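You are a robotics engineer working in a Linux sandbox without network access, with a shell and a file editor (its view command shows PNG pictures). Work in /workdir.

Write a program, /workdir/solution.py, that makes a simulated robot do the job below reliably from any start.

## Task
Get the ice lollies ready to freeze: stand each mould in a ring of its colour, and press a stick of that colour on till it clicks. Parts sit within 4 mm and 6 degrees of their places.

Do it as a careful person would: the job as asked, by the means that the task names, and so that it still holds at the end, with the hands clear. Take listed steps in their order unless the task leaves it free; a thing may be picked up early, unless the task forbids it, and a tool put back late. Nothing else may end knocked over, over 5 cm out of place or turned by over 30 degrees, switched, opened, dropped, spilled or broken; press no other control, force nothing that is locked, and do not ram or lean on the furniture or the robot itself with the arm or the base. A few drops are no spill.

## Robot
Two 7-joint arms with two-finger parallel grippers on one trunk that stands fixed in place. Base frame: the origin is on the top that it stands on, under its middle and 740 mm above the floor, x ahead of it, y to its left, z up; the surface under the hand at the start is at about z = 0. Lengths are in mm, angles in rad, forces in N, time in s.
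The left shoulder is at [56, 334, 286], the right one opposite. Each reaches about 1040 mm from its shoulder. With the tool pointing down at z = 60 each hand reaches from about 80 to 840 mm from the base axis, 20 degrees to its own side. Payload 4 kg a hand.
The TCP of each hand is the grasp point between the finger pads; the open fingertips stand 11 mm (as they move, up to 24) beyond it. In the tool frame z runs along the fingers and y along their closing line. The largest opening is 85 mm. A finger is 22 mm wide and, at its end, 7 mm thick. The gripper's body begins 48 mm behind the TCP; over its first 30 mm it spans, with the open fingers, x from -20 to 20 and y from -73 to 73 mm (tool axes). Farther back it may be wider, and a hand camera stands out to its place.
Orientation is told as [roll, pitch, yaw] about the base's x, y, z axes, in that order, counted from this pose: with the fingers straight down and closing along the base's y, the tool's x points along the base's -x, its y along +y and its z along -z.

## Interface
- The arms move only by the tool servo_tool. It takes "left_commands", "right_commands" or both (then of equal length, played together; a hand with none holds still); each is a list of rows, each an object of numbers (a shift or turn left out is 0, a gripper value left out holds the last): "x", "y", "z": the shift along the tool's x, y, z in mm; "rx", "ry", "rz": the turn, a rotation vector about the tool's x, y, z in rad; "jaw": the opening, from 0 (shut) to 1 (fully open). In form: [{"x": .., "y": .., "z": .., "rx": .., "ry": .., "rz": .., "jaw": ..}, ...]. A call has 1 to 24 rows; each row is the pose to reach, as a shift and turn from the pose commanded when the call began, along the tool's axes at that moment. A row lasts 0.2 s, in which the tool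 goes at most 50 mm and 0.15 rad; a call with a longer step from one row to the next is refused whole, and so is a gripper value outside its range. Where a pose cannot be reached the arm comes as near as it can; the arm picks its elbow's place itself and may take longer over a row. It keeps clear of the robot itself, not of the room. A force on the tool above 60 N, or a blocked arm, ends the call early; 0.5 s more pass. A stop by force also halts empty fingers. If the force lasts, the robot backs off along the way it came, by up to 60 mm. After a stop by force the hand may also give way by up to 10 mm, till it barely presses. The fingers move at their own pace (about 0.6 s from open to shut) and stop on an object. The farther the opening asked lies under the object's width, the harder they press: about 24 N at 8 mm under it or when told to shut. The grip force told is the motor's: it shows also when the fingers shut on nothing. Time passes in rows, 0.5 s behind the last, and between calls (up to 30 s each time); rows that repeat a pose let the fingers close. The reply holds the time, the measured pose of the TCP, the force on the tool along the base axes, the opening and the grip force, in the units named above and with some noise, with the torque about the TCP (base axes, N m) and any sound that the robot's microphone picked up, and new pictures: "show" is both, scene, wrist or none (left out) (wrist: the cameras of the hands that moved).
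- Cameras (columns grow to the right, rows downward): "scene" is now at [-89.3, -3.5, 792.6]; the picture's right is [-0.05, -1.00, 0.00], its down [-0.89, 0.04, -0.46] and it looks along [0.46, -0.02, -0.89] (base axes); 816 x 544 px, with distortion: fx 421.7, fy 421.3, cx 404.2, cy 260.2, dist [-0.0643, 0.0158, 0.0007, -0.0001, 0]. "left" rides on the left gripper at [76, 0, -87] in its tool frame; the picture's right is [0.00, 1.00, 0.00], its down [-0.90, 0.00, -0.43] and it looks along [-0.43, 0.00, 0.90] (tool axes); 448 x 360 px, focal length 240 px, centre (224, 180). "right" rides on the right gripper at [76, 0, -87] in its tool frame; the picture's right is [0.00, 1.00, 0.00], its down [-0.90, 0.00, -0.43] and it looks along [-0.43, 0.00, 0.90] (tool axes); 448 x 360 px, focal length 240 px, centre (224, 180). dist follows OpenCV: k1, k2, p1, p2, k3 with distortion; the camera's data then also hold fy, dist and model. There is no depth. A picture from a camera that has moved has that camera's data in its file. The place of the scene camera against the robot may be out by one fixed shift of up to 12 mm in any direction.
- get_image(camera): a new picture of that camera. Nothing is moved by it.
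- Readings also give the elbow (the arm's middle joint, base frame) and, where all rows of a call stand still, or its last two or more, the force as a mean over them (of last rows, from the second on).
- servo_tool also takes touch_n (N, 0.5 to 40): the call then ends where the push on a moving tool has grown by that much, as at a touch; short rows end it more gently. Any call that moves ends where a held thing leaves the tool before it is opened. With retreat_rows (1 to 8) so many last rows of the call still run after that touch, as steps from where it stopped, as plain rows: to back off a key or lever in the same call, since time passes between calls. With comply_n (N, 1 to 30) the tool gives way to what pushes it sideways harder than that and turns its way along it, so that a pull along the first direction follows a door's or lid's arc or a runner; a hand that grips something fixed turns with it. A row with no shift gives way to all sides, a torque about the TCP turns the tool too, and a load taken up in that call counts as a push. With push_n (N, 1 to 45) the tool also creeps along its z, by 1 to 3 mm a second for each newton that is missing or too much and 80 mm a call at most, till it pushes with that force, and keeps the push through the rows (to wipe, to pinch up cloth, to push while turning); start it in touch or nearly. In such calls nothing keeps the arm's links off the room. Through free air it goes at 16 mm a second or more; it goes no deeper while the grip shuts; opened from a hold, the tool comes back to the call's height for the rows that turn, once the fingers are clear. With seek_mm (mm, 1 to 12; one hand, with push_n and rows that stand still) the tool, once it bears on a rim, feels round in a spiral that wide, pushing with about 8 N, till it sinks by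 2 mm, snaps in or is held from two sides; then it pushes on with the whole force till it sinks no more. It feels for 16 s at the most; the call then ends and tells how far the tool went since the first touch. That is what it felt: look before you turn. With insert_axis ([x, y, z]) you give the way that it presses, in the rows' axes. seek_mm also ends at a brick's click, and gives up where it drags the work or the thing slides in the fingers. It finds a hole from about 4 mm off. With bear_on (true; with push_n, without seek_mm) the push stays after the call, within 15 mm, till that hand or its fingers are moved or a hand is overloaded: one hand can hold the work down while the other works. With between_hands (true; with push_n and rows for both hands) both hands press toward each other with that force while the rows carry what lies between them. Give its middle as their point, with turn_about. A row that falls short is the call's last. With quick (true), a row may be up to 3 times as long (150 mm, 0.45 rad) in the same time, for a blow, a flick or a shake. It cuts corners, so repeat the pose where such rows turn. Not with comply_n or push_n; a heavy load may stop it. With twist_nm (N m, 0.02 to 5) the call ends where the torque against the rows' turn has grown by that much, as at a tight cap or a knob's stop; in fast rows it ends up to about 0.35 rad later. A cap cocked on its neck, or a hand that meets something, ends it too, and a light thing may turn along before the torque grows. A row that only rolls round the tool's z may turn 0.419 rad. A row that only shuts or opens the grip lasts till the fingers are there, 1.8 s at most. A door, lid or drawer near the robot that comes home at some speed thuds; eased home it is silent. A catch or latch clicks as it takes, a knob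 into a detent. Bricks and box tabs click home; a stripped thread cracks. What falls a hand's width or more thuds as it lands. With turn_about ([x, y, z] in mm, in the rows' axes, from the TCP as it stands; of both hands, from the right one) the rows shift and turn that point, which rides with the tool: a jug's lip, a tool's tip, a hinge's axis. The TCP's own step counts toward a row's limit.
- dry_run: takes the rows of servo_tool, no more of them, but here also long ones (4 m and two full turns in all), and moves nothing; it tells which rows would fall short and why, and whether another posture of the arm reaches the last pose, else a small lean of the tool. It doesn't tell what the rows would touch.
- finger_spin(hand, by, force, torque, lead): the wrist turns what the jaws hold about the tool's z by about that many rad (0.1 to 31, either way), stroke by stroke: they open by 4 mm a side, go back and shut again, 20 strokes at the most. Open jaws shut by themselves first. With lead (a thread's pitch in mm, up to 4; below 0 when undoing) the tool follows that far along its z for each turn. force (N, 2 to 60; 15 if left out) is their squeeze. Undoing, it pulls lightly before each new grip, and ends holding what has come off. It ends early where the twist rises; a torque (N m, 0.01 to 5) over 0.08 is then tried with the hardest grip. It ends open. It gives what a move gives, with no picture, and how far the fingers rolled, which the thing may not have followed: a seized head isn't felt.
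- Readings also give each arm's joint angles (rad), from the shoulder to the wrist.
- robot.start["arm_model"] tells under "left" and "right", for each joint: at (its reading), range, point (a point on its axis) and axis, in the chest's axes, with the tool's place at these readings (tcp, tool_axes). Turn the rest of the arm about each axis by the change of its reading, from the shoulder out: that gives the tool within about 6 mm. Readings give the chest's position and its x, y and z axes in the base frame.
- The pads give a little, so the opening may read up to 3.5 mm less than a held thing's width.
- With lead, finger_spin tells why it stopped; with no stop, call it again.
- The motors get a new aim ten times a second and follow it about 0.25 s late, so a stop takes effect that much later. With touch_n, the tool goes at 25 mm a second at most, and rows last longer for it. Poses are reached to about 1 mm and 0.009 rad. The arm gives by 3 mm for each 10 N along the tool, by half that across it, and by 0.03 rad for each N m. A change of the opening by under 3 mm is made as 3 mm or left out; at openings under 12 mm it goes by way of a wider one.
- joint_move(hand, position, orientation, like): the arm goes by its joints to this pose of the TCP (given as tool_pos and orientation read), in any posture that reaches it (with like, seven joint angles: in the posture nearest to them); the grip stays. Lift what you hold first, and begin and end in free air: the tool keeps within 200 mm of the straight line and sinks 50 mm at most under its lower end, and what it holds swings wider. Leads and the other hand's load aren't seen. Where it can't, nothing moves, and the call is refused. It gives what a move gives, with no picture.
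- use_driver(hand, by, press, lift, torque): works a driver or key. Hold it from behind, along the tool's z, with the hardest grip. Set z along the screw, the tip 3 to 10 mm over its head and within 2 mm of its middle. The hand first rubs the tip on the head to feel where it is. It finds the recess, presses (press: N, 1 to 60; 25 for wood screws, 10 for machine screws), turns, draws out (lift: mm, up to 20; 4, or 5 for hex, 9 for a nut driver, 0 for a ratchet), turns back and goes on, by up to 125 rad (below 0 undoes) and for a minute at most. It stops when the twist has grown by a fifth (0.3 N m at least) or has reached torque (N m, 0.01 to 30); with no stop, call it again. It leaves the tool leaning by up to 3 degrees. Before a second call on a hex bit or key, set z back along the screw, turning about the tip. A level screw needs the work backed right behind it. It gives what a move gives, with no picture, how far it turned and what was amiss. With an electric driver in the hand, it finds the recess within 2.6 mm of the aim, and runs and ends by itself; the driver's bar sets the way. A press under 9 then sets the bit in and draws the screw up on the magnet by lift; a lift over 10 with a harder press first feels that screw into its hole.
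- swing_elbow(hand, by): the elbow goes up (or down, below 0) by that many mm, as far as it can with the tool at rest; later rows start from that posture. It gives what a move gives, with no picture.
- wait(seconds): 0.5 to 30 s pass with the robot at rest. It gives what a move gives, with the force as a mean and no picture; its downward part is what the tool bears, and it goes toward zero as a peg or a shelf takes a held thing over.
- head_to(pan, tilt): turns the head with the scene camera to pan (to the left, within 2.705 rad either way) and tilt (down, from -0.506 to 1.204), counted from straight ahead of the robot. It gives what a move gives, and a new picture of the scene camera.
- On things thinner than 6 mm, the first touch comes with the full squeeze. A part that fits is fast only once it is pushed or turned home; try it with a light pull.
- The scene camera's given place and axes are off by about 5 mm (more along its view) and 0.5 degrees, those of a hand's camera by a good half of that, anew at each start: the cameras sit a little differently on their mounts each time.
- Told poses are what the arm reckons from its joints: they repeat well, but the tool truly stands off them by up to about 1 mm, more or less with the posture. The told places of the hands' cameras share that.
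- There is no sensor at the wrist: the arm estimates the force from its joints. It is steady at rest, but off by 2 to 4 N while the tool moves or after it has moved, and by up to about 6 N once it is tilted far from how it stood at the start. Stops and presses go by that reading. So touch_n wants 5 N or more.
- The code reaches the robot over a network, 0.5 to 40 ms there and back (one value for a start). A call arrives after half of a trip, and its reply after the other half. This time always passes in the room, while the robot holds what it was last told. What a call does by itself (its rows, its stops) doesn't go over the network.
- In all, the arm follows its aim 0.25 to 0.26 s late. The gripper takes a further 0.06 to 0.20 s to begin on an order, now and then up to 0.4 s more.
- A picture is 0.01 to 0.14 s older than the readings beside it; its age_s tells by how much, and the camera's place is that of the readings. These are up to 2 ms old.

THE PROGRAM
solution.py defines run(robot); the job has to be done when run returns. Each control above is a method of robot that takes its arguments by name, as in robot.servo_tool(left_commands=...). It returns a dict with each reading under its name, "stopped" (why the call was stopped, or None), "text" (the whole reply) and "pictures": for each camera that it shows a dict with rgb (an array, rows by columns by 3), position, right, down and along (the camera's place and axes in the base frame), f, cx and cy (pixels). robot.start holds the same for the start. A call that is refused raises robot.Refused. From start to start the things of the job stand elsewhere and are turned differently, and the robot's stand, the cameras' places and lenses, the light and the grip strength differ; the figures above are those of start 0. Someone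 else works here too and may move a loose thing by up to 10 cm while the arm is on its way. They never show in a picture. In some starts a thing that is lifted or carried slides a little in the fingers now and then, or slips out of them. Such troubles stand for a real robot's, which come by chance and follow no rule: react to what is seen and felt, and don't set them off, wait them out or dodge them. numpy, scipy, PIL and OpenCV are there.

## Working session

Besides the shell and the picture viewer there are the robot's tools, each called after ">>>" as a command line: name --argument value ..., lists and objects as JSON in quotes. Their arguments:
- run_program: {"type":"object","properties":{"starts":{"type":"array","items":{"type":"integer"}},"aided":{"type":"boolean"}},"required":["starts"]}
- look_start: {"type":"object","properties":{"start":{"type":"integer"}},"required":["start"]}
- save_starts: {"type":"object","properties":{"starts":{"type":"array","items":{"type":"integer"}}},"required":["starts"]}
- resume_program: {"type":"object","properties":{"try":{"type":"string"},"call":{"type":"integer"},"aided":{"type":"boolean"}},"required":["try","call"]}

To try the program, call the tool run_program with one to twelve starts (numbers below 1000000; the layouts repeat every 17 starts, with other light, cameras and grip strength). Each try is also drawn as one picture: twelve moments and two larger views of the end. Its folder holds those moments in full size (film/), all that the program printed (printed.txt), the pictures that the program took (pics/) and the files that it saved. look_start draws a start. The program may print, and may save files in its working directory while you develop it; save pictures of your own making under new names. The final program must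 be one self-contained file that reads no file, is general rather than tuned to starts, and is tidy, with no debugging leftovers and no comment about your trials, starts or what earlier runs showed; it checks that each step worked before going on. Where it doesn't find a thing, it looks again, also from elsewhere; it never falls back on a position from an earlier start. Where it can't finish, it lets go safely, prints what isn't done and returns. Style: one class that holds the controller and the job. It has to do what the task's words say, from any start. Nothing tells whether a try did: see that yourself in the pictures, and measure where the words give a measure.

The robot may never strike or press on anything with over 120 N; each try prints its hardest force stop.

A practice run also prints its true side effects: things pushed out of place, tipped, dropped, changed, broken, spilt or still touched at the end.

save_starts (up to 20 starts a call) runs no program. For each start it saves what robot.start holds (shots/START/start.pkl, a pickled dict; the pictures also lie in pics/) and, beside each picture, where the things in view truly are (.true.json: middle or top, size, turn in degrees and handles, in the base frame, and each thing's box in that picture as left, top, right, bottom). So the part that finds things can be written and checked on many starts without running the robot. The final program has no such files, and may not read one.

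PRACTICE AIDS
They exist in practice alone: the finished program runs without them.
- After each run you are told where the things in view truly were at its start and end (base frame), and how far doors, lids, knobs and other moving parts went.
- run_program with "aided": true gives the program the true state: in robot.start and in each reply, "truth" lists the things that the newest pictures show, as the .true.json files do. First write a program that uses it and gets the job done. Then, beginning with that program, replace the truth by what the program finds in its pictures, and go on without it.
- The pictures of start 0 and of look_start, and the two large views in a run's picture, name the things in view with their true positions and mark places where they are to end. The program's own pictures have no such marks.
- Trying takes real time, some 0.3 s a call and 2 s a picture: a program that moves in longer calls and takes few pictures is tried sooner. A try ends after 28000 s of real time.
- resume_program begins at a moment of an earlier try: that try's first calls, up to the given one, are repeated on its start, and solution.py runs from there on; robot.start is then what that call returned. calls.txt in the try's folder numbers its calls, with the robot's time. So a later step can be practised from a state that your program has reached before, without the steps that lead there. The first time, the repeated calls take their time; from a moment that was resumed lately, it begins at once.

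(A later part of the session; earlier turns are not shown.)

```bash
cd /workdir; cat src/20_vision.py
```

```text
    # ------------------------------------------------------------------ pictures

    @staticmethod
    def chroma(rgb):
        """Log ratios red/green and blue/green, which do not depend on the brightness."""
        level = np.log(rgb.astype(np.float32) + 8)
        return level[..., 0] - level[..., 1], level[..., 2] - level[..., 1]

    def table_chroma(self, rgb):
        """The commonest yellowish chroma of a picture: the table, as this camera renders it."""
        red, blue = self.chroma(cv2.blur(rgb, (3, 3)))
        usable = (rgb.max(2) > 90) & (rgb.max(2) < 252)
        counts, reds, blues = np.histogram2d(red[usable], blue[usable], (50, 50), ((-0.2, 0.3), (-0.7, -0.2)))
        i, j = np.unravel_index(cv2.GaussianBlur(counts, (0, 0), 1.5).argmax(), counts.shape)
        return reds[i] + 0.005, blues[j] + 0.005

    def make_view(self, camera, picture):
        """A picture with its corrected camera and, per colour, a map of how much each pixel has it."""
        rgb = picture["rgb"]
        red, blue = self.chroma(rgb)
        red, blue = red - self.balance[camera][0], blue - self.balance[camera][1]
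        maps = {"green": (-red - 0.3 * blue) / 0.5,
                "purple": np.minimum((red + 0.05) / 0.45, blue / 0.9),
                "orange": np.minimum(red / 0.42, (red - 0.6 * blue) / 0.78)}
        maps = {name: np.clip(value, 0, 1).astype(np.float32) for name, value in maps.items()}
        coloured = np.max(list(maps.values()), axis=0)
        red, blue = cv2.blur(red, (3, 3)), cv2.blur(blue, (3, 3))
        glare = rgb.max(2) > 250
        table = (red > -0.12) & (red < 0.055) & (blue > -0.2) & (blue < np.where(glare, 0.27, 0.13))
        neutral = ~table & (blue > 0.13) & (red < 0.06)
        maps["coloured"] = 2 * coloured - 1
        maps["wood"] = np.where((red >= 0.055) & (red < 0.22) & (np.abs(blue) < 0.14), 1, -1).astype(np.float32)
        maps["white"] = (neutral & (rgb.max(2) > 90)).astype(np.float32) - table
        axes = Rotation.from_matrix([picture["right"], picture["down"], picture["along"]]).as_matrix()
        view = SimpleNamespace(
            camera=camera, rgb=rgb.astype(np.float32), maps=maps, coloured=coloured, shape=rgb.shape[:2],
            told=(np.array(picture["position"], float), axes),
            focal=np.array([picture["f"], picture.get("fy", picture["f"])]),
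            centre=np.array([picture["cx"], picture["cy"]]) - 0.5,
            lens=np.array(picture.get("dist", np.zeros(5)), float))
        self.mount(view, self.correction[camera])
        view.robot = self.robot_mask(view) & ~table & (coloured < 0.4)
        return view

    def mount(self, view, correction):
        """Set a view's camera to its told place plus a shift and turn along its own axes."""
        position, axes = view.told
        view.eye = position + correction[:3] @ axes
        view.axes = self.turn(correction[3:]) @ axes

    @staticmethod
    def project(view, points):
        """Pixels of points; those behind the camera or far to its side land off the picture."""
        local = (points - view.eye) @ view.axes.T
        flat = np.clip(local[..., :2] / np.maximum(local[..., 2:], 1e-3), -3, 3)
        if view.lens.any():
            k1, k2, p1, p2, k3 = view.lens
            x, y = flat[..., 0], flat[..., 1]
            r2 = np.minimum(x * x + y * y, 2.5)
            gain = 1 + r2 * (k1 + r2 * (k2 + r2 * k3))
            flat = np.stack([x * gain + 2 * p1 * x * y + p2 * (r2 + 2 * x * x),
                             y * gain + 2 * p2 * x * y + p1 * (r2 + 2 * y * y)], -1)
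        return flat * view.focal + view.centre

    @staticmethod
    def on_plane(view, pixels, height):
        """Where the rays of pixels meet a level plane; far away if they miss it."""
        flat = ((pixels - view.centre) / view.focal).reshape(-1, 1, 2)
        flat = cv2.undistortPoints(flat, np.eye(3), view.lens).reshape(-1, 2)
        rays = np.column_stack([flat, np.ones(len(flat))]) @ view.axes
        return view.eye + rays * (max(view.eye[2] - height, 1.0) / np.maximum(-rays[:, 2:], 1e-4))

    @staticmethod
    def sample(image, pixels, outside=0.0):
        """Interpolated values of an image at pixels."""
        count, width = pixels.size // 2, 512
        padded = np.zeros((count + width - count % width, 2), np.float32)
        padded[:count] = pixels.reshape(-1, 2)
        values = cv2.remap(np.asarray(image, np.float32), padded.reshape(-1, width, 2), None, cv2.INTER_LINEAR,
                           borderMode=cv2.BORDER_CONSTANT, borderValue=(outside,) * 3)
        return values.reshape(len(padded), -1)[:count].reshape(pixels.shape[:-1] + image.shape[2:])

    def paint(self, view, mask, points):
        """Mark the convex hull of points in a mask."""
        points = points[(points - view.eye) @ view.axes[2] > 5]
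        if len(points) > 2:
            hull = cv2.convexHull(np.round(self.project(view, points) * 8).astype(np.int32))
            cv2.fillConvexPoly(mask, hull, 1, shift=3)

    def paint_solid(self, view, mask, solid, p, u, margin):
        side = self.unit(np.cross(u, [0.31, 0.83, 0.47]))
        angles = np.linspace(0, 2 * np.pi, 20, endpoint=False)[:, None]
        circle = np.cos(angles) * side + np.sin(angles) * np.cross(u, side)
        for r, low, high in solid:
            self.paint(view, mask, np.vstack([p + s * u + (r + margin) * circle
                                              for s in (low - margin, high + margin)]))

    def paint_box(self, view, mask, box):
        centre, axes, half = box
        corners = np.column_stack(self.grid(*[np.linspace(-1, 1, 5)] * 3))
        self.paint(view, mask, centre + (corners * half) @ axes.T)

    def robot_mask(self, view):
        """Where the robot may show in a view."""
        mask = np.zeros(view.shape, np.uint8)
        for centre, radius in zip(*self.robot_balls()):
            if (centre - view.eye) @ view.axes[2] > 0.7 * radius + 15:
                self.paint_solid(view, mask, ((radius, -0.6 * radius, 0.6 * radius),), centre,
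                                 self.unit(centre - view.eye), 5)
        return mask > 0

    # ------------------------------------------------------------------ outlines

    def outline(self, view, solid, p, u, spacing=3.5):
        """The outline of a solid in n poses: points, outward normals, and which are not inside it."""
        p, u = np.atleast_2d(p)[:, None], np.atleast_2d(u)[:, None]
        to_eye = view.eye - p
        height = (to_eye * u).sum(-1, keepdims=True)
        distance = np.maximum(np.linalg.norm(to_eye - height * u, axis=-1, keepdims=True), 1e-3)
        near = (to_eye - height * u) / distance
        side = np.cross(u, near)
        height, distance = height[:, 0], distance[:, 0]
        local, normals = [], []
        for r, low, high in solid:
            graze = np.arccos(np.minimum(r / distance, 1))
            count = max(2, round(2.4 * r / spacing))
            arc = (2 * np.arange(count) + 1) / count - 1
            parts = [(np.where(faces, np.pi + arc * (np.pi - graze), arc * graze), np.full(count, s), True)
                     for s, faces in ((high, height > high), (low, height <= low))]
            count = round((high - low) / spacing)
            stations = low + (high - low) * (np.arange(count) + 0.5) / max(count, 1)
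            parts += [(sign * graze * np.ones(count), stations, False) for sign in (1, -1)]
            for angle, s, on_cap in parts:
                cos, sin, zero = np.cos(angle), np.sin(angle), np.zeros_like(angle)
                local.append(np.stack([r * cos, r * sin, s + zero], -1))
                normal = np.stack([cos, sin, zero], -1)
                if on_cap:
                    rise = s - height
                    normal = self.unit(np.stack([cos * rise, sin * rise, distance * cos - r], -1))
                    normal = normal * np.where(rise < 0, -1, 1)[..., None]
                normals.append(normal)
        local, normals = np.concatenate(local, 1), np.concatenate(normals, 1)
        outer = np.ones(local.shape[:2], bool)
        if len(solid) > 1:
            span = np.hypot(height, distance)
            sine, cosine = distance / span, height / span
            beyond = local + 2.5 * normals
            along = beyond[..., 2] * sine - beyond[..., 0] * cosine
            for r, low, high in solid:
                past = (along - np.clip(along, low * sine, high * sine)) / np.maximum(np.abs(cosine), 0.02)
                outer &= past ** 2 + beyond[..., 1] ** 2 > r * r
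        frame = np.concatenate([near, side, u], 1)
        return p + local @ frame, normals @ frame, outer

    def in_front(self, view, points):
        """Which points are not hidden under the top of the stand or the holder."""
        clear = np.ones(points.shape[:-1], bool)
        for place, size in self.furniture():
            share = (size[2] - points[..., 2:]) / np.maximum(view.eye[2] - points[..., 2:], 1.0)
            clear &= (share[..., 0] <= 0) | ~self.is_over(place, size, points + share * (view.eye - points))
        return clear

    def contrast(self, view, colour, kind, p, u, spacing=3.5):
        """For n poses: how well the colour fills the outline and stops at it, and the share in sight."""
        points, normals, outer = self.outline(view, OPAQUE[kind], p, u, spacing)
        pixel = np.linalg.norm(points - view.eye, axis=-1, keepdims=True) / view.focal[0]
        inside = self.project(view, points - 2.2 * normals)
        outside = self.project(view, points + (1.8 + 0.8 * pixel) * normals)
        outer &= self.in_front(view, points) | (u[..., 2:] < 0.95)
        sight = outer * self.in_front(view, points) * (1 - self.sample(view.hidden[colour], inside, 1.0))
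        step = self.sample(view.maps[colour], inside) - self.sample(view.maps[colour], outside)
        return (step * sight).sum(1) / (sight.sum(1) + 0.12 * outer.sum(1)), sight.sum(1) / outer.sum(1)

    def find_edges(self, view, colour, pixels, normals, reach):
        """How far along its normal from each pixel the colour ends, and how clearly."""
        offsets = np.arange(-reach - 1.5, reach + 1.51, 0.5)
        profile = self.sample(view.maps[colour], pixels[:, None] + offsets[:, None] * normals[:, None], np.nan)
        drop = np.nan_to_num(profile[:, :-6] - profile[:, 6:])
        offsets = offsets[3:-3]
        best = (drop * (1 - 0.35 * (offsets / reach) ** 2)).argmax(1)
        across = offsets[best][:, None] + np.linspace(-2, 2, 9)
        rgb = self.sample(view.rgb, pixels[:, None] + across[..., None] * normals[:, None])
        change = rgb[:, :1] - rgb[:, -1:]
        share = np.clip(((rgb - rgb[:, -1:]) * change).sum(-1) / ((change ** 2).sum(-1) + 1), 0, 1)
        return across[:, 0] + 0.5 * (share.sum(1) - 0.5), drop[np.arange(len(best)), best]

    def fit(self, outlines, start, spread, reach=8.0):
        """Move parameters from a start, known to a spread, until their outlines lie on colour edges.

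        outlines(parameters) lists (view, colour, points, normals, usable). Returns the parameters
        and the number of outline points that an edge supports.
        """
        start, spread = np.array(start, float), np.array(spread, float)

        def trace(values):
            return [(view, colour, self.project(view, points), self.project(view, points + 0.5 * normals), usable,
                     view.focal[0] / np.linalg.norm(points.mean(0) - view.eye))
                    for view, colour, points, normals, usable in outlines(values)]

        values, support = start.copy(), 0
        for search in (reach, reach, reach / 2, reach / 4, 0, 0):
            traced = trace(values)
            moved = [trace(values + 0.01 * step) for step in np.diag(spread)]
            slopes, errors, weights, widths = [], [], [], []
            for k, (view, colour, pixels, outward, usable, scale) in enumerate(traced):
                normals = self.unit(outward - pixels)
                width = max(2.0, round(search * scale))
                error, clarity = self.find_edges(view, colour, pixels, normals, width)
                slopes.append(np.column_stack([((m[k][2] - pixels) * normals).sum(1) / 0.01 for m in moved]))
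                errors.append(error)
                weights.append(usable * np.clip((clarity - 0.2) / 0.3, 0, 1))
                widths.append(np.full(len(error), width))
            slopes, errors, weights, widths = map(np.concatenate, (slopes, errors, weights, widths))
            step = np.zeros(len(values))
            for softness in (1.0, 0.5, 0.25, 0.25):
                trust = weights / (1 + ((errors - slopes @ step) / (softness * widths)) ** 2) ** 2
                step = np.linalg.solve(slopes.T @ (trust[:, None] * slopes) + np.eye(len(values)),
                                       slopes.T @ (trust * errors) - (values - start) / spread)
            values = values + step * spread
            support = (weights * (np.abs(errors - slopes @ step) < 1.0)).sum()
        return values, support

    def fit_solid(self, view, colour, kind, pose, start, spread, reach=8.0):
        """Fit one mould or stick whose (p, u) is pose(parameters); returns p, u and the share supported."""
        def outlines(values):
            points, normals, outer = self.outline(view, OPAQUE[kind], *pose(values), 2.0)
            return [(view, colour, points[0], normals[0], outer[0] & self.in_front(view, points[0]))]

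        values, support = self.fit(outlines, start, spread, reach)
        _, _, points, normals, outer = outlines(values)[0]
        hidden = self.sample(view.hidden[colour], self.project(view, points - 2 * normals), 1.0)
        return *pose(values), min(support / max((outer * (1 - hidden)).sum(), 0.4 * outer.sum()), 1.0)

    def ring_outlines(self, view, stand):
        points, normals, _ = self.outline(view, OPAQUE["ring"], self.ring_centres(stand), np.tile(UP, (6, 1)))
        free = self.sample(view.covered, self.project(view, points), 1.0) < 0.5
        return [(view, colour, *(part[self.ring_colours == colour].reshape(-1, *part.shape[2:])
                                 for part in (points, normals, free))) for colour in sorted(set(self.ring_colours))]

    # ------------------------------------------------------------------ furniture

    def plan_view(self, views, name, height):
        """A map of the views, laid on a level plane and averaged; zero where none sees it."""
        points = np.column_stack([self.cells, np.full(len(self.cells), height)])
        total, weight = np.zeros(len(points)), np.zeros(len(points))
        for view in views:
            pixels = self.project(view, points)
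            sight = self.sample(~view.robot, pixels)
            total += sight * self.sample(view.maps[name], pixels)
            weight += sight
        return (total / np.maximum(weight, 1)).reshape(PLAN_CELLS).astype(np.float32)

    def match(self, plan, pattern, radius, yaws):
        """The (x, y, yaw) at which pattern(x, y) agrees best with a plan view, and how well (up to 1)."""
        span = np.arange(-radius, radius + 1, PLAN_STEP)
        x, y = np.meshgrid(span, span, indexing="ij")

        def best_at(yaw):
            kernel = pattern(x * np.cos(yaw) + y * np.sin(yaw), y * np.cos(yaw) - x * np.sin(yaw))
            kernel = (kernel / np.abs(kernel).sum()).astype(np.float32)
            _, score, _, (j, i) = cv2.minMaxLoc(cv2.filter2D(plan, -1, kernel, borderType=cv2.BORDER_CONSTANT))
            return score, *(PLAN_ORIGIN + PLAN_STEP * np.array([i, j])), yaw

        rough = max(map(best_at, yaws))[3]
        score, *place = max(map(best_at, rough + (yaws[1] - yaws[0]) * np.linspace(-0.75, 0.75, 7)))
        return np.array(place), score

    def find_leaflet(self, view):
        """Find the middle of the leaflet's lower edge and the wall behind it; each yaw points away from us."""
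        def foot(x, y):
            beside = (np.abs(y) > LEAFLET_WIDTH / 2 + 15) & (np.abs(y) < LEAFLET_WIDTH / 2 + 55)
            return ((np.abs(y) < LEAFLET_WIDTH / 2) * (np.abs(x) < 30) * np.sign(x)
                    - 3.0 * beside * (x > -10) * (x < 30))

        def edge(x, y):
            return (np.abs(y) < 650) * (np.abs(x) < 30) * np.sign(x)

        plan = self.plan_view([view], "white", 0.0)
        leaflet, score = self.match(plan, foot, 270, np.arange(0, 2 * np.pi, 0.06))
        if score > 0.4:
            self.leaflet = leaflet
            behind = ((self.cells - leaflet[:2]) @ self.heading(leaflet[2])[:2] > 60).reshape(PLAN_CELLS)
            wall, score = self.match(plan * behind, edge, 660, leaflet[2] + np.arange(-0.3, 0.31, 0.04))
            self.wall = wall if score > 0.1 else leaflet + 195 * np.append(self.heading(leaflet[2])[:2], 0)

    def find_holder(self, views):
        def top(x, y):
            outside = np.maximum(np.abs(x) - HOLDER_SIZE[0] / 2, np.abs(y) - HOLDER_SIZE[1] / 2)
            return np.where(outside < 0, np.where(outside > -20, 1.0, 0.3), -1.0 * (outside < 20))

        holder, score = self.match(self.plan_view(views, "wood", HOLDER_SIZE[2]), top, 150, np.arange(0, np.pi, 0.08))
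        if score > 0.45:
            self.holder = holder

    def find_stand(self, views):
        """Where the stand is, looked for anywhere in the views, or None."""
        def rings(x, y):
            radius = np.min([np.hypot(x - a, y - b) for a, b in RING_PLACES], axis=0)
            return 1.3 * (radius > 18) * (radius < 27) - 1.0 * (radius > 29) * (radius < 37)

        plan = self.plan_view(views, "coloured", STAND_SIZE[2])
        stand, score = self.match(plan, rings, 125, np.arange(0, np.pi, 0.06))
        if self.stand is not None:
            stand[2] += np.pi * round((self.stand[2] - stand[2]) / np.pi)
        return stand if score > 0.3 else None

    def read_ring_colours(self, view):
        band = self.ring_centres(self.stand)[:, None] + 23 * self.heading(np.arange(24) * np.pi / 12)
        votes = [self.sample(view.maps[colour], self.project(view, band)).sum(1) for colour in COLOURS]
        self.ring_colours = np.array(COLOURS)[np.argmax(votes, axis=0)]
```

```bash
cd /workdir; cat src/30_things.py src/35_world.py
```

```text
    # ------------------------------------------------------------------ moulds and sticks

    def box(self, place, size, margin=0.0):
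        return np.array([place[0], place[1], size[2] / 2]), self.turn(place[2] * UP), size / 2 + margin

    def leaflet_box(self, margin=0.0):
        axes = self.turn(self.leaflet[2] * UP) @ self.turn([0, LEAFLET_LEAN, 0])
        half = np.array([50, LEAFLET_WIDTH / 2, LEAFLET_LENGTH / 2])
        return np.array([*self.leaflet[:2], 0]) + axes @ (half * [1, 0, 1]), axes, half + margin

    def mark_known(self, view, but=None):
        """Mask what cannot be a loose thing: the robot, the leaflet, the rings and what is in them or in hand."""
        covered, known = np.zeros(view.shape, np.uint8), np.zeros(view.shape, np.uint8)
        slack = 4.0 if view.camera == "scene" else 2.0
        for thing in self.things:
            if thing is not but and not any(thing is other for other in self.loose()):
                self.paint_solid(view, covered, SOLID[thing.kind], thing.p, thing.u, slack)
        if self.leaflet is not None:
            self.paint_box(view, known, self.leaflet_box())
        view.covered = (covered > 0) | view.robot
        view.hidden, view.unexplained = {}, {}
        for colour in COLOURS:
            rings = np.zeros(view.shape, np.uint8)
            for centre in self.ring_centres(self.stand)[self.ring_colours == colour]:
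                self.paint_solid(view, rings, OPAQUE["ring"], centre, UP, slack + 1)
            other = (view.coloured > 0.6) & (view.maps[colour] < 0.3)
            view.hidden[colour] = (view.covered | other).astype(np.float32)
            view.unexplained[colour] = (view.maps[colour] > 0.6) & ((covered | known | rings) == 0)

    def floor_under(self, points):
        """Height of what carries a thing at these points: table, stand or holder."""
        return np.max([size[2] * self.is_over(place, size, points) for place, size in self.furniture()], axis=0)

    def refit(self, view, thing, reach=8.0):
        """A copy of a resting thing, fitted to a view, with its quality and the size of a pixel at it."""
        p, u = thing.p, thing.u
        if u[2] > 0.95:
            def pose(x):
                return np.array([x[0], x[1], p[2]]), UP
            start, spread = p[:2], (10, 10)
        else:
            floor = p[2] - self.depth_below(thing.kind, u)

            def pose(x):
                axis = self.heading(x[2], x[3])
                return np.array([x[0], x[1], floor + self.depth_below(thing.kind, axis)]), axis
            start, spread = (p[0], p[1], np.arctan2(u[1], u[0]), np.arcsin(u[2])), (10, 10, 0.2, 0.05)
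        p, u, support = self.fit_solid(view, thing.colour, thing.kind, pose, start, spread, reach)
        step, sight = self.contrast(view, thing.colour, thing.kind, p, u)
        return SimpleNamespace(kind=thing.kind, colour=thing.colour, p=p, u=u, view=view,
                               quality=(support + step[0]) / 2, sight=sight[0],
                               grain=np.linalg.norm(p - view.eye) / view.focal[0] / max(sight[0], 0.1) ** 2)

    def guess(self, view, colour, blob):
        """The resting mould or stick that best explains a blob of colour, or None."""
        pixels = np.argwhere(blob)[:, ::-1].astype(float)
        middle = self.on_plane(view, pixels.mean(0), 30.0)[0]
        scale = view.focal[0] / np.linalg.norm(middle - view.eye)
        if len(pixels) < 130 * scale ** 2 or np.abs(middle[:2] - [400, 0]).max() > 850 or self.before_wall(middle) < -60:
            return None
        solid = np.zeros(view.shape, np.uint8)
        cv2.fillConvexPoly(solid, cv2.convexHull(pixels.astype(np.int32)), 1)
        thick = cv2.distanceTransform(blob.astype(np.uint8), cv2.DIST_L2, 3) > min(4.0 * scale, 6.0) - 0.5
        yaws = np.arange(0, 2 * np.pi, np.pi / 24)
        families = [("mould", UP[None], MOULD_HEIGHT, 0.0, solid, 2.0),
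                    ("stick", UP[None], 8.0, HOLDER_SIZE[2], blob, 2.5)]
        families += [("stick", self.heading(yaws, slope), None, floor, thick, 3.5)
                     for slope in STICK_SLOPES for floor in (0.0, STAND_SIZE[2], HOLDER_SIZE[2])]
        guesses = []
        for kind, axes, height, floor, seeds, spacing in families:
            seeds = np.argwhere(seeds)[:, ::-1]
            if not len(seeds):
                continue
            height = floor + (height or self.depth_below(kind, axes[0]))
            places = self.on_plane(view, seeds.astype(float), height)
            spacing = max(spacing, np.sqrt(len(seeds) * len(axes) / 5000) / scale)
            places = places[np.unique(np.round(places[:, :2] / spacing), axis=0, return_index=True)[1]]
            places = places[self.floor_under(places) == floor]
            if len(places):
                p, u = np.repeat(places, len(axes), 0), np.tile(axes, (len(places), 1))
                step, sight = self.contrast(view, colour, kind, p, u, 6.0 if len(axes) > 1 else 3.5)
                best = (step * np.minimum(sight / 0.6, 1)).argmax()
                if step[best] > 0.25:
                    guesses.append(self.refit(view, SimpleNamespace(kind=kind, colour=colour, p=p[best], u=u[best]), 5))
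        best = max(guesses, default=None, key=lambda thing: (
            thing.quality * min(thing.sight / 0.7, 1) - 0.03 * thing.grain * (0.15 < abs(thing.u[2]) < 0.95)))
        return best if best and best.quality > 0.55 and best.sight > 0.45 else None

    def silhouette(self, view, thing, margin):
        mask = np.zeros(view.shape, np.uint8)
        self.paint_solid(view, mask, SOLID[thing.kind], thing.p, thing.u, margin)
        return mask > 0

    def explain(self, view, thing):
        view.unexplained[thing.colour] &= ~self.silhouette(view, thing, 3.0)

    def detect(self, view):
        """The moulds and sticks that account for the colour still unexplained in a view."""
        found = []
        for colour in COLOURS:
            untried = np.ones(view.shape, bool)
            for _ in range(3):
                pending = (view.unexplained[colour] & untried).astype(np.uint8)
                joined = cv2.morphologyEx(pending, cv2.MORPH_CLOSE, np.ones((3, 3)))
                _, labels, stats, _ = cv2.connectedComponentsWithStats(joined)
                for label in np.flatnonzero(stats[:, cv2.CC_STAT_AREA] > 25)[1:]:
                    blob = (labels == label) & view.unexplained[colour]
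                    thing = self.guess(view, colour, blob) if blob.sum() > 20 else None
                    if thing is None or any(np.linalg.norm(thing.p - other.p) < 20 for other in found):
                        untried &= ~blob
                    else:
                        self.explain(view, thing)
                        found.append(thing)
        return found

    # ------------------------------------------------------------------ what is where

    def resting(self):
        return [thing for thing in self.things if not self.load or thing is not self.load.thing]

    def loose(self):
        return [thing for thing in self.resting() if thing.ring is None]

    def seated(self, kind, ring):
        return next((thing for thing in self.things if thing.kind == kind and thing.ring == ring), None)

    def seat(self, ring):
        """Where the point of a mould or stick belongs at a ring."""
        return np.append(self.ring_centres(self.stand)[ring, :2], SEAT_HEIGHT)

    def open_rings(self, kind, colour):
        """The rings that are ready for a mould or a stick of a colour."""
        return [ring for ring in np.flatnonzero(self.ring_colours == colour)
                if not self.seated(kind, ring) and (kind == "mould" or self.seated("mould", ring))]

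    def surplus(self, kind, colour):
        """How many more things of a kind and colour are known than there are rings for."""
        known = sum(thing.kind == kind and thing.colour == colour for thing in self.things)
        return known - np.count_nonzero(self.ring_colours == colour)

    def forget(self, thing):
        self.things = [other for other in self.things if other is not thing]

    def near(self, spot, radius):
        return np.linalg.norm(self.cells - spot[:2], axis=1) < radius

    def take_view(self, camera):
        if self.load:
            p, R = self.pose(self.load.hand)
            self.load.thing.p, self.load.thing.u = p + R @ self.load.grip.p, R @ self.load.grip.u
        return self.make_view(camera, self.robot.get_image(camera=camera)["pictures"][camera])

    def look(self, camera):
        """Take a picture and bring the stand and the loose things up to date with it."""
        view = self.take_view(camera)
        self.track_stand(view)
        if camera == "scene":
            self.find_holder([view])
        self.track_things(view)
        return view

    def fit_stand(self, view, start):
        """The stand fitted to a view, and the share and number of its visible outline points that agree."""
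        stand, support = self.fit(lambda x: self.ring_outlines(view, x), start, (5, 5, 0.05))
        in_sight = sum(usable.sum() for *_, usable in self.ring_outlines(view, stand))
        return stand, support / max(in_sight, 1), in_sight

    def track_stand(self, view):
        self.mark_known(view)
        stand, agreement, in_sight = self.fit_stand(view, self.stand)
        view.shows_stand = False
        if in_sight < 40:
            return
        if agreement < 0.4:
            moved = self.find_stand([view])
            if moved is None or np.linalg.norm(moved[:2] - self.stand[:2]) > 150:
                return
            stand, agreement, in_sight = self.fit_stand(view, moved)
        view.shows_stand = agreement > 0.4
        close = np.linalg.norm(self.seat(0) - view.eye) < 450
        if view.shows_stand and (close or np.linalg.norm(stand[:2] - self.stand[:2]) > 12):
            self.stand = stand
            for thing in self.things:
                if thing.ring is not None:
                    thing.p = self.seat(thing.ring)

    def track_things(self, view):
        """Confirm the known things in a view, add the new ones, and forget those that have gone."""
        self.mark_known(view)
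        unsure = []
        for thing in self.loose():
            if self.contrast(view, thing.colour, thing.kind, thing.p, thing.u)[1][0] < 0.5:
                self.explain(view, thing)
                continue
            fitted = self.refit(view, thing)
            if fitted.quality < 0.6 or fitted.grain < 0.4 * thing.grain:
                unsure.append((thing, fitted))
                continue
            self.explain(view, fitted)
            if fitted.grain < 1.5 * thing.grain or np.linalg.norm(fitted.p - thing.p) > 2 + 3 * fitted.grain:
                vars(thing).update(vars(fitted))
            thing.view = view
        for found in self.detect(view):
            shape = self.silhouette(view, found, 0.0)
            same = [thing for thing, _ in unsure if thing.colour == found.colour and thing.view is not view
                    and (shape & self.silhouette(view, thing, 0.0)).sum() > 0.3 * shape.sum()]
            if same:
                vars(same[0]).update(vars(found))
            else:
                self.things.append(SimpleNamespace(**vars(found), ring=None, clicked=False, failures=0))
        for thing, fitted in unsure:
            if thing.view is view:
                continue
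            shape = self.silhouette(view, thing, 0.0) & (view.hidden[thing.colour] == 0)
            if (shape & view.unexplained[thing.colour]).sum() < 0.08 * shape.sum():
                self.forget(thing)
            elif fitted.quality > 0.6:
                vars(thing).update(vars(fitted))
                self.explain(view, thing)
        points = np.column_stack([self.cells, np.full(len(self.cells), 25.0)])
        pixels = self.project(view, points)
        stray = cv2.erode(np.any(list(view.unexplained.values()), axis=0).astype(np.uint8), np.ones((3, 3)))
        self.doubt *= 1 - 0.9 * self.sample(~view.covered, pixels) * self.in_front(view, points)
        self.doubt += 40 * self.sample(stray, pixels)

    def check_load(self):
        """Raise if the thing in hand is no longer between the fingers."""
        if self.load:
            hand, thing = self.load.hand, self.load.thing
            if abs(self.gap(hand) + 1 - GRIP_WIDTH[self.load.grip.part]) > 4.5:
                self.load = None
                self.forget(thing)
                self.doubt[self.near(self.pose(hand)[0], 120)] += 5
                raise RuntimeError(f"the {thing.colour} {thing.kind} is not in the fingers")

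    def refit_grip(self, view):
        """See how the load sits in the fingers: the pads leave it free to slide and to turn between them."""
        thing, grip = self.load.thing, self.load.grip
        p, R = self.pose(self.load.hand)

        def pose(x):
            return p + R @ [x[0], 0, x[1]], R @ [np.sin(x[2]), 0, -np.cos(x[2])]

        self.mark_known(view, but=thing)
        start = grip.p[0], grip.p[2], np.arctan2(grip.u[0], -grip.u[2])
        thing.p, thing.u, support = self.fit_solid(view, thing.colour, thing.kind, pose, start, (3, 3, 0.05), 6.0)
        grip.p, grip.u = (thing.p - p) @ R * [1, 0, 1], thing.u @ R * [1, 0, 1]
        return support
```

```bash
cd /workdir; cat src/40_arm.py src/50_plan.py
```

```text
    # ------------------------------------------------------------------ the arms' model

    def read_arm(self, hand):
        """An arm's joint axes, moved to where they lie with all joints at zero."""
        model = self.robot.start["arm_model"][hand]
        chest = np.array(self.robot.start["chest position"])
        low, high = np.array(model["range"]).T
        arm = SimpleNamespace(points=np.array(model["point"]) + chest, axes=self.unit(np.array(model["axis"])),
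                              tcp=np.array(model["tcp"]) + chest, low=low, high=high,
                              frame=Rotation.from_matrix(np.array(model["tool_axes"]).T).as_matrix())
        arm.tcp, arm.frame, arm.points, arm.axes = (part[0] for part in self.forward(arm, -np.array([model["at"]])))
        return arm

    def forward(self, arm, q):
        """For n postures: the TCP, the tool's axes, and each joint's point and axis."""
        turns = self.turn((q[..., None] * arm.axes).reshape(-1, 3)).reshape(len(q), 7, 3, 3)
        frame, shift, points, axes = np.eye(3)[None], np.zeros((len(q), 3)), [], []
        for i in range(7):
            points.append(frame @ arm.points[i] + shift)
            frame = frame @ turns[:, i]
            axes.append(frame @ arm.axes[i])
            shift = points[-1] - frame @ arm.points[i]
        return frame @ arm.tcp + shift, frame @ arm.frame, np.stack(points, 1), np.stack(axes, 1)

    def follow(self, arm, q, p, R, rounds=3):
        """Postures for the poses, reached from q by the least joint motion, and which of them are sound."""
        for k in range(rounds + 1):
            tcp, frame, points, axes = self.forward(arm, q)
            error = np.hstack([(p - tcp) / 300, Rotation.from_matrix(R @ frame.transpose(0, 2, 1)).as_rotvec()])
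            if k < rounds:
                rates = np.concatenate([np.cross(axes, tcp[:, None] - points) / 300, axes], 2)
                step = (rates @ np.linalg.solve(rates.transpose(0, 2, 1) @ rates + 1e-4 * np.eye(6),
                                                error[..., None]))[..., 0]
                q = q + step / np.maximum(np.abs(step).max(1, keepdims=True) / 0.3, 1)
        return q, (np.linalg.norm(error, axis=1) < 0.004) & (self.joint_room(arm, q) > 0.05)

    @staticmethod
    def joint_room(arm, q):
        """How far postures are from a joint's end, or from a stretched elbow."""
        reserve = np.array([0.06, 0.06, 0.06, 0.0, 0.06, 0.06, 0.06])
        return np.minimum((np.minimum(q - arm.low, arm.high - q) - reserve).min(-1), q[..., 3] - 0.25)

    def postures(self, arm, p, R):
        """Rough postures for n poses: the pose's index, the joints, and how far the elbow is swung aside."""
        shoulder, elbow, wrist = arm.points[[1, 3, 5]]
        upper, lower = elbow[2] - shoulder[2], wrist[2] - elbow[2]
        index, swivel, flip_shoulder, flip_wrist = self.grid(
            np.arange(len(p)), (0.0, -0.4, 0.4, -0.8, 0.8, -1.2, 1.2), (0, 1), (0, 1))
        reach = (p - (arm.tcp[2] - wrist[2]) * R[:, :, 2] - shoulder)[index]
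        length = np.linalg.norm(reach, axis=1)
        bend = np.arccos(np.clip((length ** 2 - upper ** 2 - lower ** 2) / (2 * upper * lower), -1, 1))
        ahead = self.unit(reach)
        level = self.unit(np.cross(UP, ahead))
        hinge = np.cos(swivel)[:, None] * level + np.sin(swivel)[:, None] * np.cross(ahead, level)
        lift = np.arctan2(lower * np.sin(bend), upper + lower * np.cos(bend))[:, None]
        along = np.cos(lift) * ahead + np.sin(lift) * np.cross(ahead, hinge)
        upper_frame = np.stack([np.cross(hinge, along), hinge, along], 2)
        wrist_turn = (upper_frame @ self.turn(bend[:, None] * [0, 1, 0])).transpose(0, 2, 1) @ R[index] @ arm.frame.T

        def euler(m, flip):
            sign = 1 - 2 * flip
            return (np.arctan2(sign * m[:, 1, 2], sign * m[:, 0, 2]), sign * np.arccos(np.clip(m[:, 2, 2], -1, 1)),
                    np.arctan2(sign * m[:, 2, 1], -sign * m[:, 2, 0]))

        q = np.column_stack([*euler(upper_frame, flip_shoulder), bend, *euler(wrist_turn, flip_wrist)])
        q = q * np.sign(arm.axes.sum(1))
        sound = self.joint_room(arm, q) > 0.04
        return index[sound], q[sound], swivel[sound]

    @staticmethod
    def fingertip(gap):
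        """How far the fingertips stand beyond the TCP at an opening."""
        return np.sqrt(57.15 ** 2 - (gap / 2 - 5.5) ** 2) - 32.5

    def hand_balls(self, gap):
        """Balls (x, y, z, radius) in the tool's frame that enclose the hand at an opening."""
        tip, half = self.fingertip(gap), gap / 2
        balls = [(0, 0, z, 40) for z in (-125, -165, -205, -245)]
        balls += [(0, 0, -310, 57), (79, 0, -100, 21), (52, 0, -115, 12), (-42, 0, -97, 20), (-42, 0, -113, 19)]
        balls += [(50, y, -156, 25) for y in (-28, 0, 28)]
        for side in (-1, 1):
            balls += [(x, side * (half + 3.5), tip - 4, 4.5) for x in (-7, 7)]
            balls += [(x, side * (half + 7), tip - back, 7.5) for x in (-4, 4) for back in (13, 26)]
            balls += [(0, side * (half + 12), tip - 47, 19), (0, side * (half / 2 + 38), tip / 2 - 71, 16),
                      (0, side * (53 + half / 6), -85, 16), (0, side * 18, -72, 26)]
        return np.array(balls, float)

    def body(self, hand, q, balls):
        """Centres and radii of balls that enclose an arm, and the given balls on its tool, for n postures."""
        tcp, frame, points, _ = self.forward(self.arms[hand], q)
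        shares = np.array([0.25, 0.45, 0.65, 0.85, 1.0])[:, None]
        shoulder, elbow, wrist = (points[:, i, None] for i in (1, 3, 5))
        centres = np.concatenate([shoulder + shares * (elbow - shoulder), elbow + shares[:4] * (wrist - elbow),
                                  tcp[:, None] + balls[:, :3] @ frame.transpose(0, 2, 1)], 1)
        return centres, np.concatenate([[60, 58, 58, 60, 68, 55, 52, 50, 52], balls[:, 3]])

    def joints(self, hand):
        return np.array(self.state[hand + "_joint angles"], float)

    def pose(self, hand):
        turn = Rotation.from_euler("xyz", self.state[hand + "_orientation"]).as_matrix()
        return np.array(self.state[hand + "_tool_pos"], float), turn @ TOOL_DOWN

    def gap(self, hand):
        return float(np.clip(self.state[hand + "_finger_gap"], 0, 85))

    def arm_balls(self, hand):
        """Centres and radii of balls that enclose an arm as it stands."""
        centres, radii = self.body(hand, self.joints(hand)[None], self.hand_balls(self.gap(hand)))
        return centres[0], radii

    def robot_balls(self):
        """Centres and radii of balls that enclose the whole robot as it stands."""
        centres, radii = map(list, zip(*map(self.arm_balls, HANDS)))
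        for p, u, (r, low, high) in self.fixed_cylinders():
            stations = np.linspace(low, high, int((high - low) / r) + 2)
            centres.append(p + stations[:, None] * u)
            radii.append(np.full(len(stations), r))
        return np.vstack(centres), np.concatenate(radii)

    def fixed_cylinders(self):
        """The parts of the robot that stay in place: the head's foot and post, and each arm's column."""
        cylinders = [(np.zeros(3), UP, (52.0, 0.0, 60.0)),
                     (85 * UP, self.heading(0.0), (36.0, -100.0, 76.0)),
                     (np.array([-10.0, 0, 105.0]), self.heading(np.pi, 1.38), (20.0, 0.0, 520.0))]
        for arm in self.arms.values():
            foot = arm.points[0] * [1, 1, 0]
            cylinders += [(foot, UP, (50.0, 0.0, 220.0)), (foot, UP, (68.0, 220.0, 335.0))]
        return cylinders


    # ------------------------------------------------------------------ clearance

    @staticmethod
    def excess(*beyond):
        """Signed distance to a shape, from how far points lie beyond its faces in each direction."""
        return np.sqrt(sum(np.maximum(part, 0) ** 2 for part in beyond)) + np.minimum(np.max(beyond, axis=0), 0)

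    def to_cylinders(self, points, cylinders):
        nearest = np.full(points.shape[:-1], np.inf)
        for p, u, (r, low, high) in cylinders:
            along = (points - p) @ u
            across = np.sqrt(np.maximum(((points - p) ** 2).sum(-1) - along ** 2, 0))
            nearest = np.minimum(nearest, self.excess(across - r, np.maximum(low - along, along - high)))
        return nearest

    def to_boxes(self, points, boxes):
        nearest = np.full(points.shape[:-1], np.inf)
        for centre, axes, half in boxes:
            nearest = np.minimum(nearest, self.excess(*np.moveaxis(np.abs((points - centre) @ axes) - half, -1, 0)))
        return nearest

    @staticmethod
    def margin(radii):
        return 4 + 0.3 * radii

    def clearance(self, centres, radii, floor, ignore=None):
        """The least clearance of each of n sets of balls from a level floor and all that stands still."""
        distance = np.minimum(centres[..., 2] - floor, self.before_wall(centres) - 15)
        distance = np.minimum(distance, self.to_cylinders(centres, self.fixed_cylinders()))
        if self.leaflet is not None:
            distance = np.minimum(distance, self.to_boxes(centres, [self.leaflet_box(10.0)]))
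        if floor < TRAVEL_FLOOR:
            low = centres[..., 2] - radii - 2 * self.margin(radii) < TRAVEL_FLOOR
            solids = [(thing.p, thing.u, part) for thing in self.resting() if thing is not ignore
                      for part in SOLID[thing.kind]]
            boxes = [self.box(place, size, 2.0) for place, size in self.furniture()]
            distance[low] = np.min([distance[low], self.to_cylinders(centres[low], solids),
                                    self.to_boxes(centres[low], boxes)], axis=0)
        return ((distance - radii) / self.margin(radii)).min(-1)

    def apart(self, centres, radii, others, other_radii):
        """The least clearance of each of n sets of balls from other balls, one set or n."""
        squared = ((centres ** 2).sum(-1)[..., None] + (others ** 2).sum(-1)[..., None, :]
                   - 2 * centres @ np.swapaxes(others, -1, -2))
        distance = (np.sqrt(np.maximum(squared, 0)) - other_radii).min(-1)
        return ((distance - radii) / self.margin(radii)).min(-1)

    def arm_clearance(self, hand, q, balls, floor, ignore=None, others=None):
        """The least clearance of an arm in n postures, also from itself and from the other arm's balls."""
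        centres, radii = self.body(hand, q, balls)
        others = others or (self.arms[OTHER[hand]].points[1:2] + 90 * UP, np.array([62.0]))
        return np.min([self.clearance(centres[:, 2:], radii[2:], floor, ignore), self.apart(centres, radii, *others),
                       self.apart(centres[:, 9:], radii[9:], centres[:, :5], radii[:5])], axis=0)

    def carried_balls(self, gap, grip=None):
        """Balls in the tool's frame that enclose the hand and what it holds by a grip."""
        if grip is None:
            return self.hand_balls(gap)
        mould, stick = ((-12, 23), (-38, 21), (-64, 21)), ((-54, 7), (-32, 9), (0, 24), (30, 10))
        load = [(*(grip.p + s * grip.u), r) for s, r in (mould if grip.part == "rim" else stick)]
        return np.vstack([self.hand_balls(gap), load])

    # ------------------------------------------------------------------ planning

    @staticmethod
    def effort(q, near):
        """About the seconds that a joint move takes; every cost is counted in these."""
        return 2.5 * np.abs(q - near).max(-1) + 0.5 * np.abs(q - near).sum(-1)

    @staticmethod
    def crowding(clearance):
        return 40 * np.maximum(1.2 - clearance, 0) ** 2 + 3 * np.maximum(2.5 - clearance, 0)

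    def awkwardness(self, arm, q):
        return 50 * np.maximum(0.3 - self.joint_room(arm, q), 0) + 15 * np.maximum(0.35 - np.abs(q[..., 5]), 0)

    @staticmethod
    def away(R):
        """The direction nearest to straight up that keeps between the fingers, scaled to a rise of one."""
        closing = R[..., 1]
        return (UP - closing[..., 2:] * closing) / np.maximum(1 - closing[..., 2:] ** 2, 0.5)

    def sweep(self, hand, q, p, R, heights, balls, ignore):
        """Follow n poses through heights above them: the postures, and the least clearance on the way."""
        path, least = [], np.inf
        for height in heights:
            q, sound = self.follow(self.arms[hand], q, p + height * self.away(R), R)
            least = np.minimum(least, np.where(sound, self.arm_clearance(hand, q, balls, 0.0, ignore), -1.0))
            path.append(q)
        return np.stack(path, 1), least

    def visits(self, hand, p, R, cost, near, gap, ignore=None, lift=LIFT):
        """Ways for an arm to come straight down on one of n poses, roughly the cheapest first."""
        arm, balls = self.arms[hand], self.hand_balls(gap)
        clearance = self.clearance(p[:, None] + balls[:, :3] @ R.transpose(0, 2, 1), balls[:, 3], 0.0, ignore)
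        usable = np.flatnonzero(clearance > TIGHT)
        if not len(usable):
            return
        index, q, swivel = self.postures(arm, p[usable], R[usable])
        index = usable[index]
        cost = cost[index] + 2 * np.abs(swivel) + 14 * np.abs(R[index, 2, 1])
        order = np.argsort(cost + self.crowding(clearance[index]) + self.effort(q, near) + self.awkwardness(arm, q))
        for batch in filter(len, np.split(order, (60, 180, 420, 900))):
            which = index[batch]
            heights = lift * np.array([0, 0.12, 0.3, 0.6, 1])
            path, least = self.sweep(hand, q[batch], p[which], R[which], heights, balls, ignore)
            total = (cost[batch] + self.crowding(least) + self.effort(path[:, -1], near)
                     + self.awkwardness(arm, path).max(1))
            for k in np.argsort(total):
                if least[k] > TIGHT:
                    yield SimpleNamespace(hand=hand, index=which[k], p=p[which[k]], R=R[which[k]], path=path[k],
                                          top=path[k, -1], gap=gap, clearance=least[k], cost=total[k])

    def grip(self, part, tilt, opening, depth):
        """A way to hold a part: the thing's point and axis in the tool's frame."""
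        sine, cosine = np.sin(np.radians(tilt)), np.cos(np.radians(tilt))
        finger = depth * abs(cosine) + 11 * abs(sine)
        station = {"rim": -4.0, "handle": 8 + finger, "blade": -12 - finger - 35 * max(cosine, 0)}[part]
        u = np.array([sine, 0.0, -cosine])
        return SimpleNamespace(part=part, opening=opening, u=u,
                               p=(self.fingertip(GRIP_WIDTH[part]) - depth) * UP - station * u)

    def tool_poses(self, grip, p, u, closing):
        """Poses of the tool that hold a thing at (p, u) by a grip, for n rough closing lines."""
        closing = self.unit(np.cross(np.cross(u, np.atleast_2d(closing)), u))
        held = np.array([grip.u, [0, 1, 0], np.cross(grip.u, [0, 1, 0])])
        R = np.stack([np.broadcast_to(u, closing.shape), closing, np.cross(u, closing)], 2) @ held
        return p - R @ grip.p, R

    def closing_lines(self, u, rolls=(0.0,)):
        """Directions across a thing: all round an upright one, and level or rolled across a lying one."""
        if u[2] > 0.95:
            return self.heading(np.arange(24) * np.pi / 12)
        level = self.unit(np.cross(UP, u))
        return np.array([self.turn((roll + flip) * u) @ level for roll in rolls for flip in (0, np.pi)])

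    def picks(self, hand, thing):
        """Visits that take a thing, roughly the cheapest first; failures on it stir the choice."""
        upright, closing = thing.u[2] > 0.95, self.closing_lines(thing.u, (0.0, -0.25, 0.25, -0.5, 0.5))

        def by(part, opening, depth, surcharge):
            tilts = UPRIGHT_TILTS if upright else LYING_TILTS[part]
            grips = [self.grip(part, tilt, opening, depth) for tilt in tilts]
            p, R = map(np.concatenate, zip(*(self.tool_poses(grip, thing.p, thing.u, closing) for grip in grips)))
            cost = np.repeat(list(tilts.values()), len(closing)) + surcharge + REGRIP_COST * (part == "blade")
            cost = cost + thing.failures * self.random.uniform(10, 25, len(cost))
            for visit in self.visits(hand, p, R, cost, self.joints(hand), opening, thing):
                visit.thing, visit.grip = thing, grips[visit.index // len(closing)]
                yield visit

        parts = ["rim"] if thing.kind == "mould" else ["handle"] if upright else LYING_TILTS
        return self.cheapest(by(part, *setting) for part in parts for setting in GRIP_SETTINGS[part])

    @staticmethod
    def cheapest(sources):
        return heapq.merge(*sources, key=lambda visit: visit.cost)

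    def placings(self, hand, thing, grip, near):
        """Visits that bring a gripped thing to a ring that waits for it."""
        if grip.part == "blade":
            return
        rings, closing = self.open_rings(thing.kind, thing.colour), self.closing_lines(UP)
        p, R = map(np.concatenate, zip(*(self.tool_poses(grip, self.seat(ring), UP, closing) for ring in rings)))
        cost = thing.failures * self.random.uniform(0, 15, len(p))
        for visit in self.visits(hand, p, R, cost, near, grip.opening, thing):
            visit.ring = rings[visit.index // len(closing)]
            yield visit

    def first_reachable(self, visits, start, grip):
        """The first of a few visits to which a gripped thing can be carried."""
        for visit in itertools.islice(visits, 0, 24, 4):
            if self.route(visit.hand, start, visit.top, self.carried_balls(visit.gap, grip), grip) is not None:
                return visit
        return None

    def choose(self, things):
        """The cheapest pick of one of the things, counting what has to follow it, or None."""
        best, best_cost, tried = None, np.inf, []
        for pick in self.cheapest(self.picks(hand, thing) for hand in HANDS for thing in things):
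            if pick.cost + 4 > best_cost or len(tried) > (20 if best else 150):
                break
            if any(pick.grip is other.grip and pick.top[5] * other.top[5] > 0 for other in tried):
                continue
            tried.append(pick)
            placings = self.placings(pick.hand, pick.thing, pick.grip, pick.top)
            placing = self.first_reachable(placings, pick.top, pick.grip)
            cost = pick.cost + min(placing.cost if placing else np.inf, self.regrip_cost(pick.thing, pick.grip))
            if cost < best_cost:
                best, best_cost = pick, cost
        return best

    @staticmethod
    def regrip_cost(thing, grip):
        """What laying a stick down to take it again adds to a pick; only a crosswise grip has use for it."""
        if grip.part == "blade":
            return 4.0
        return REGRIP_COST + 10 * thing.failures if grip.part == "handle" and abs(grip.u[0]) > 0.8 else np.inf

    def layings(self, hand, grip):
        """Visits that lay a gripped stick on a bare part of the table, where the best grip can take it."""
        table = self.plan_view([self.look("scene")], "white", 0.0)
        bare = (cv2.blur(table, (25, 25)).ravel() < -0.9) & (self.cells % 50 == 0).all(1)
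        spots = np.column_stack([self.cells[bare], np.full(bare.sum(), self.depth_below("stick", self.heading(0.0)))])
        spots = spots[self.clearance(spots[:, None], np.array([65.0]), -1000.0) > 0.3]
        spots = spots[np.argsort(np.linalg.norm(spots - self.seat(1), axis=1))[:40]]
        lies = [(p, u) for p in spots for u in self.heading(np.arange(8) * np.pi / 4)]

        def visits(hand, grip, lies):
            p, R = map(np.concatenate, zip(*(self.tool_poses(grip, p, u, self.closing_lines(u)) for p, u in lies)))
            return self.visits(hand, p, R, np.zeros(len(p)), self.joints(hand), grip.opening)

        best = self.grip("handle", -45, *GRIP_SETTINGS["handle"][0][:2])
        easy = lies and {visit.index // 2 for other in HANDS for visit in itertools.islice(visits(other, best, lies), 80)
                         if visit.clearance > 1.1}
        return visits(hand, grip, [lies[k] for k in easy]) if easy else ()

    def route(self, hand, start, goal, balls, grip=None, others=None):
        """Postures that lead from start to goal by straight joint moves, a mould upright; or None."""
        arm, upright = self.arms[hand], grip is not None and grip.part == "rim"
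        ends = self.arm_clearance(hand, np.array([start, goal]), balls, TRAVEL_FLOOR, others=others)
        wanted = min(1.0, ends.min() - 0.1)

        def strain(q):
            shape, q = q.shape[:-1], q.reshape(-1, 7)
            total = np.maximum(wanted - self.arm_clearance(hand, q, balls, TRAVEL_FLOOR, others=others), 0)
            if upright:
                tilt = np.arccos(np.clip(self.forward(arm, q)[1][:, 2] @ grip.u, -1, 1))
                total += 10 * np.maximum(tilt - 0.16, 0)
            return total.reshape(shape).max(-1)

        def connect(a, b, depth):
            span = np.abs(b - a).max()
            if strain(np.linspace(a, b, int(span / 0.05) + 2)) == 0:
                return [b]
            if depth == 0:
                return None
            scatter = self.random.normal(size=(80, 7)) * np.linspace(0, 0.15 + 0.15 * span, 80)[:, None]
            vias = np.clip((a + b) / 2 + scatter, arm.low + 0.2, arm.high - 0.2)
            if upright:
                p, R = self.forward(arm, vias)[:2]
                axis = np.cross(R @ grip.u, UP)
                righting = self.unit(axis) * np.arccos(np.clip(R[:, 2] @ grip.u, -1, 1))[:, None]
                vias, sound = self.follow(arm, vias, p, self.turn(righting) @ R, 8)
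                vias = vias[sound]
            vias = vias[strain(vias[:, None]) == 0] if len(vias) else vias
            if not len(vias):
                return None
            legs = np.concatenate([np.linspace(a, vias, 6, axis=1), np.linspace(vias, b, 6, axis=1)], 1)
            for via in vias[np.argsort(8 * strain(legs) + self.effort(vias, a) + self.effort(vias, b))[:2]]:
                first = connect(a, via, depth - 1)
                second = first and connect(via, b, depth - 1)
                if second:
                    return first + second
            return None

        return connect(start, goal, 3)
```

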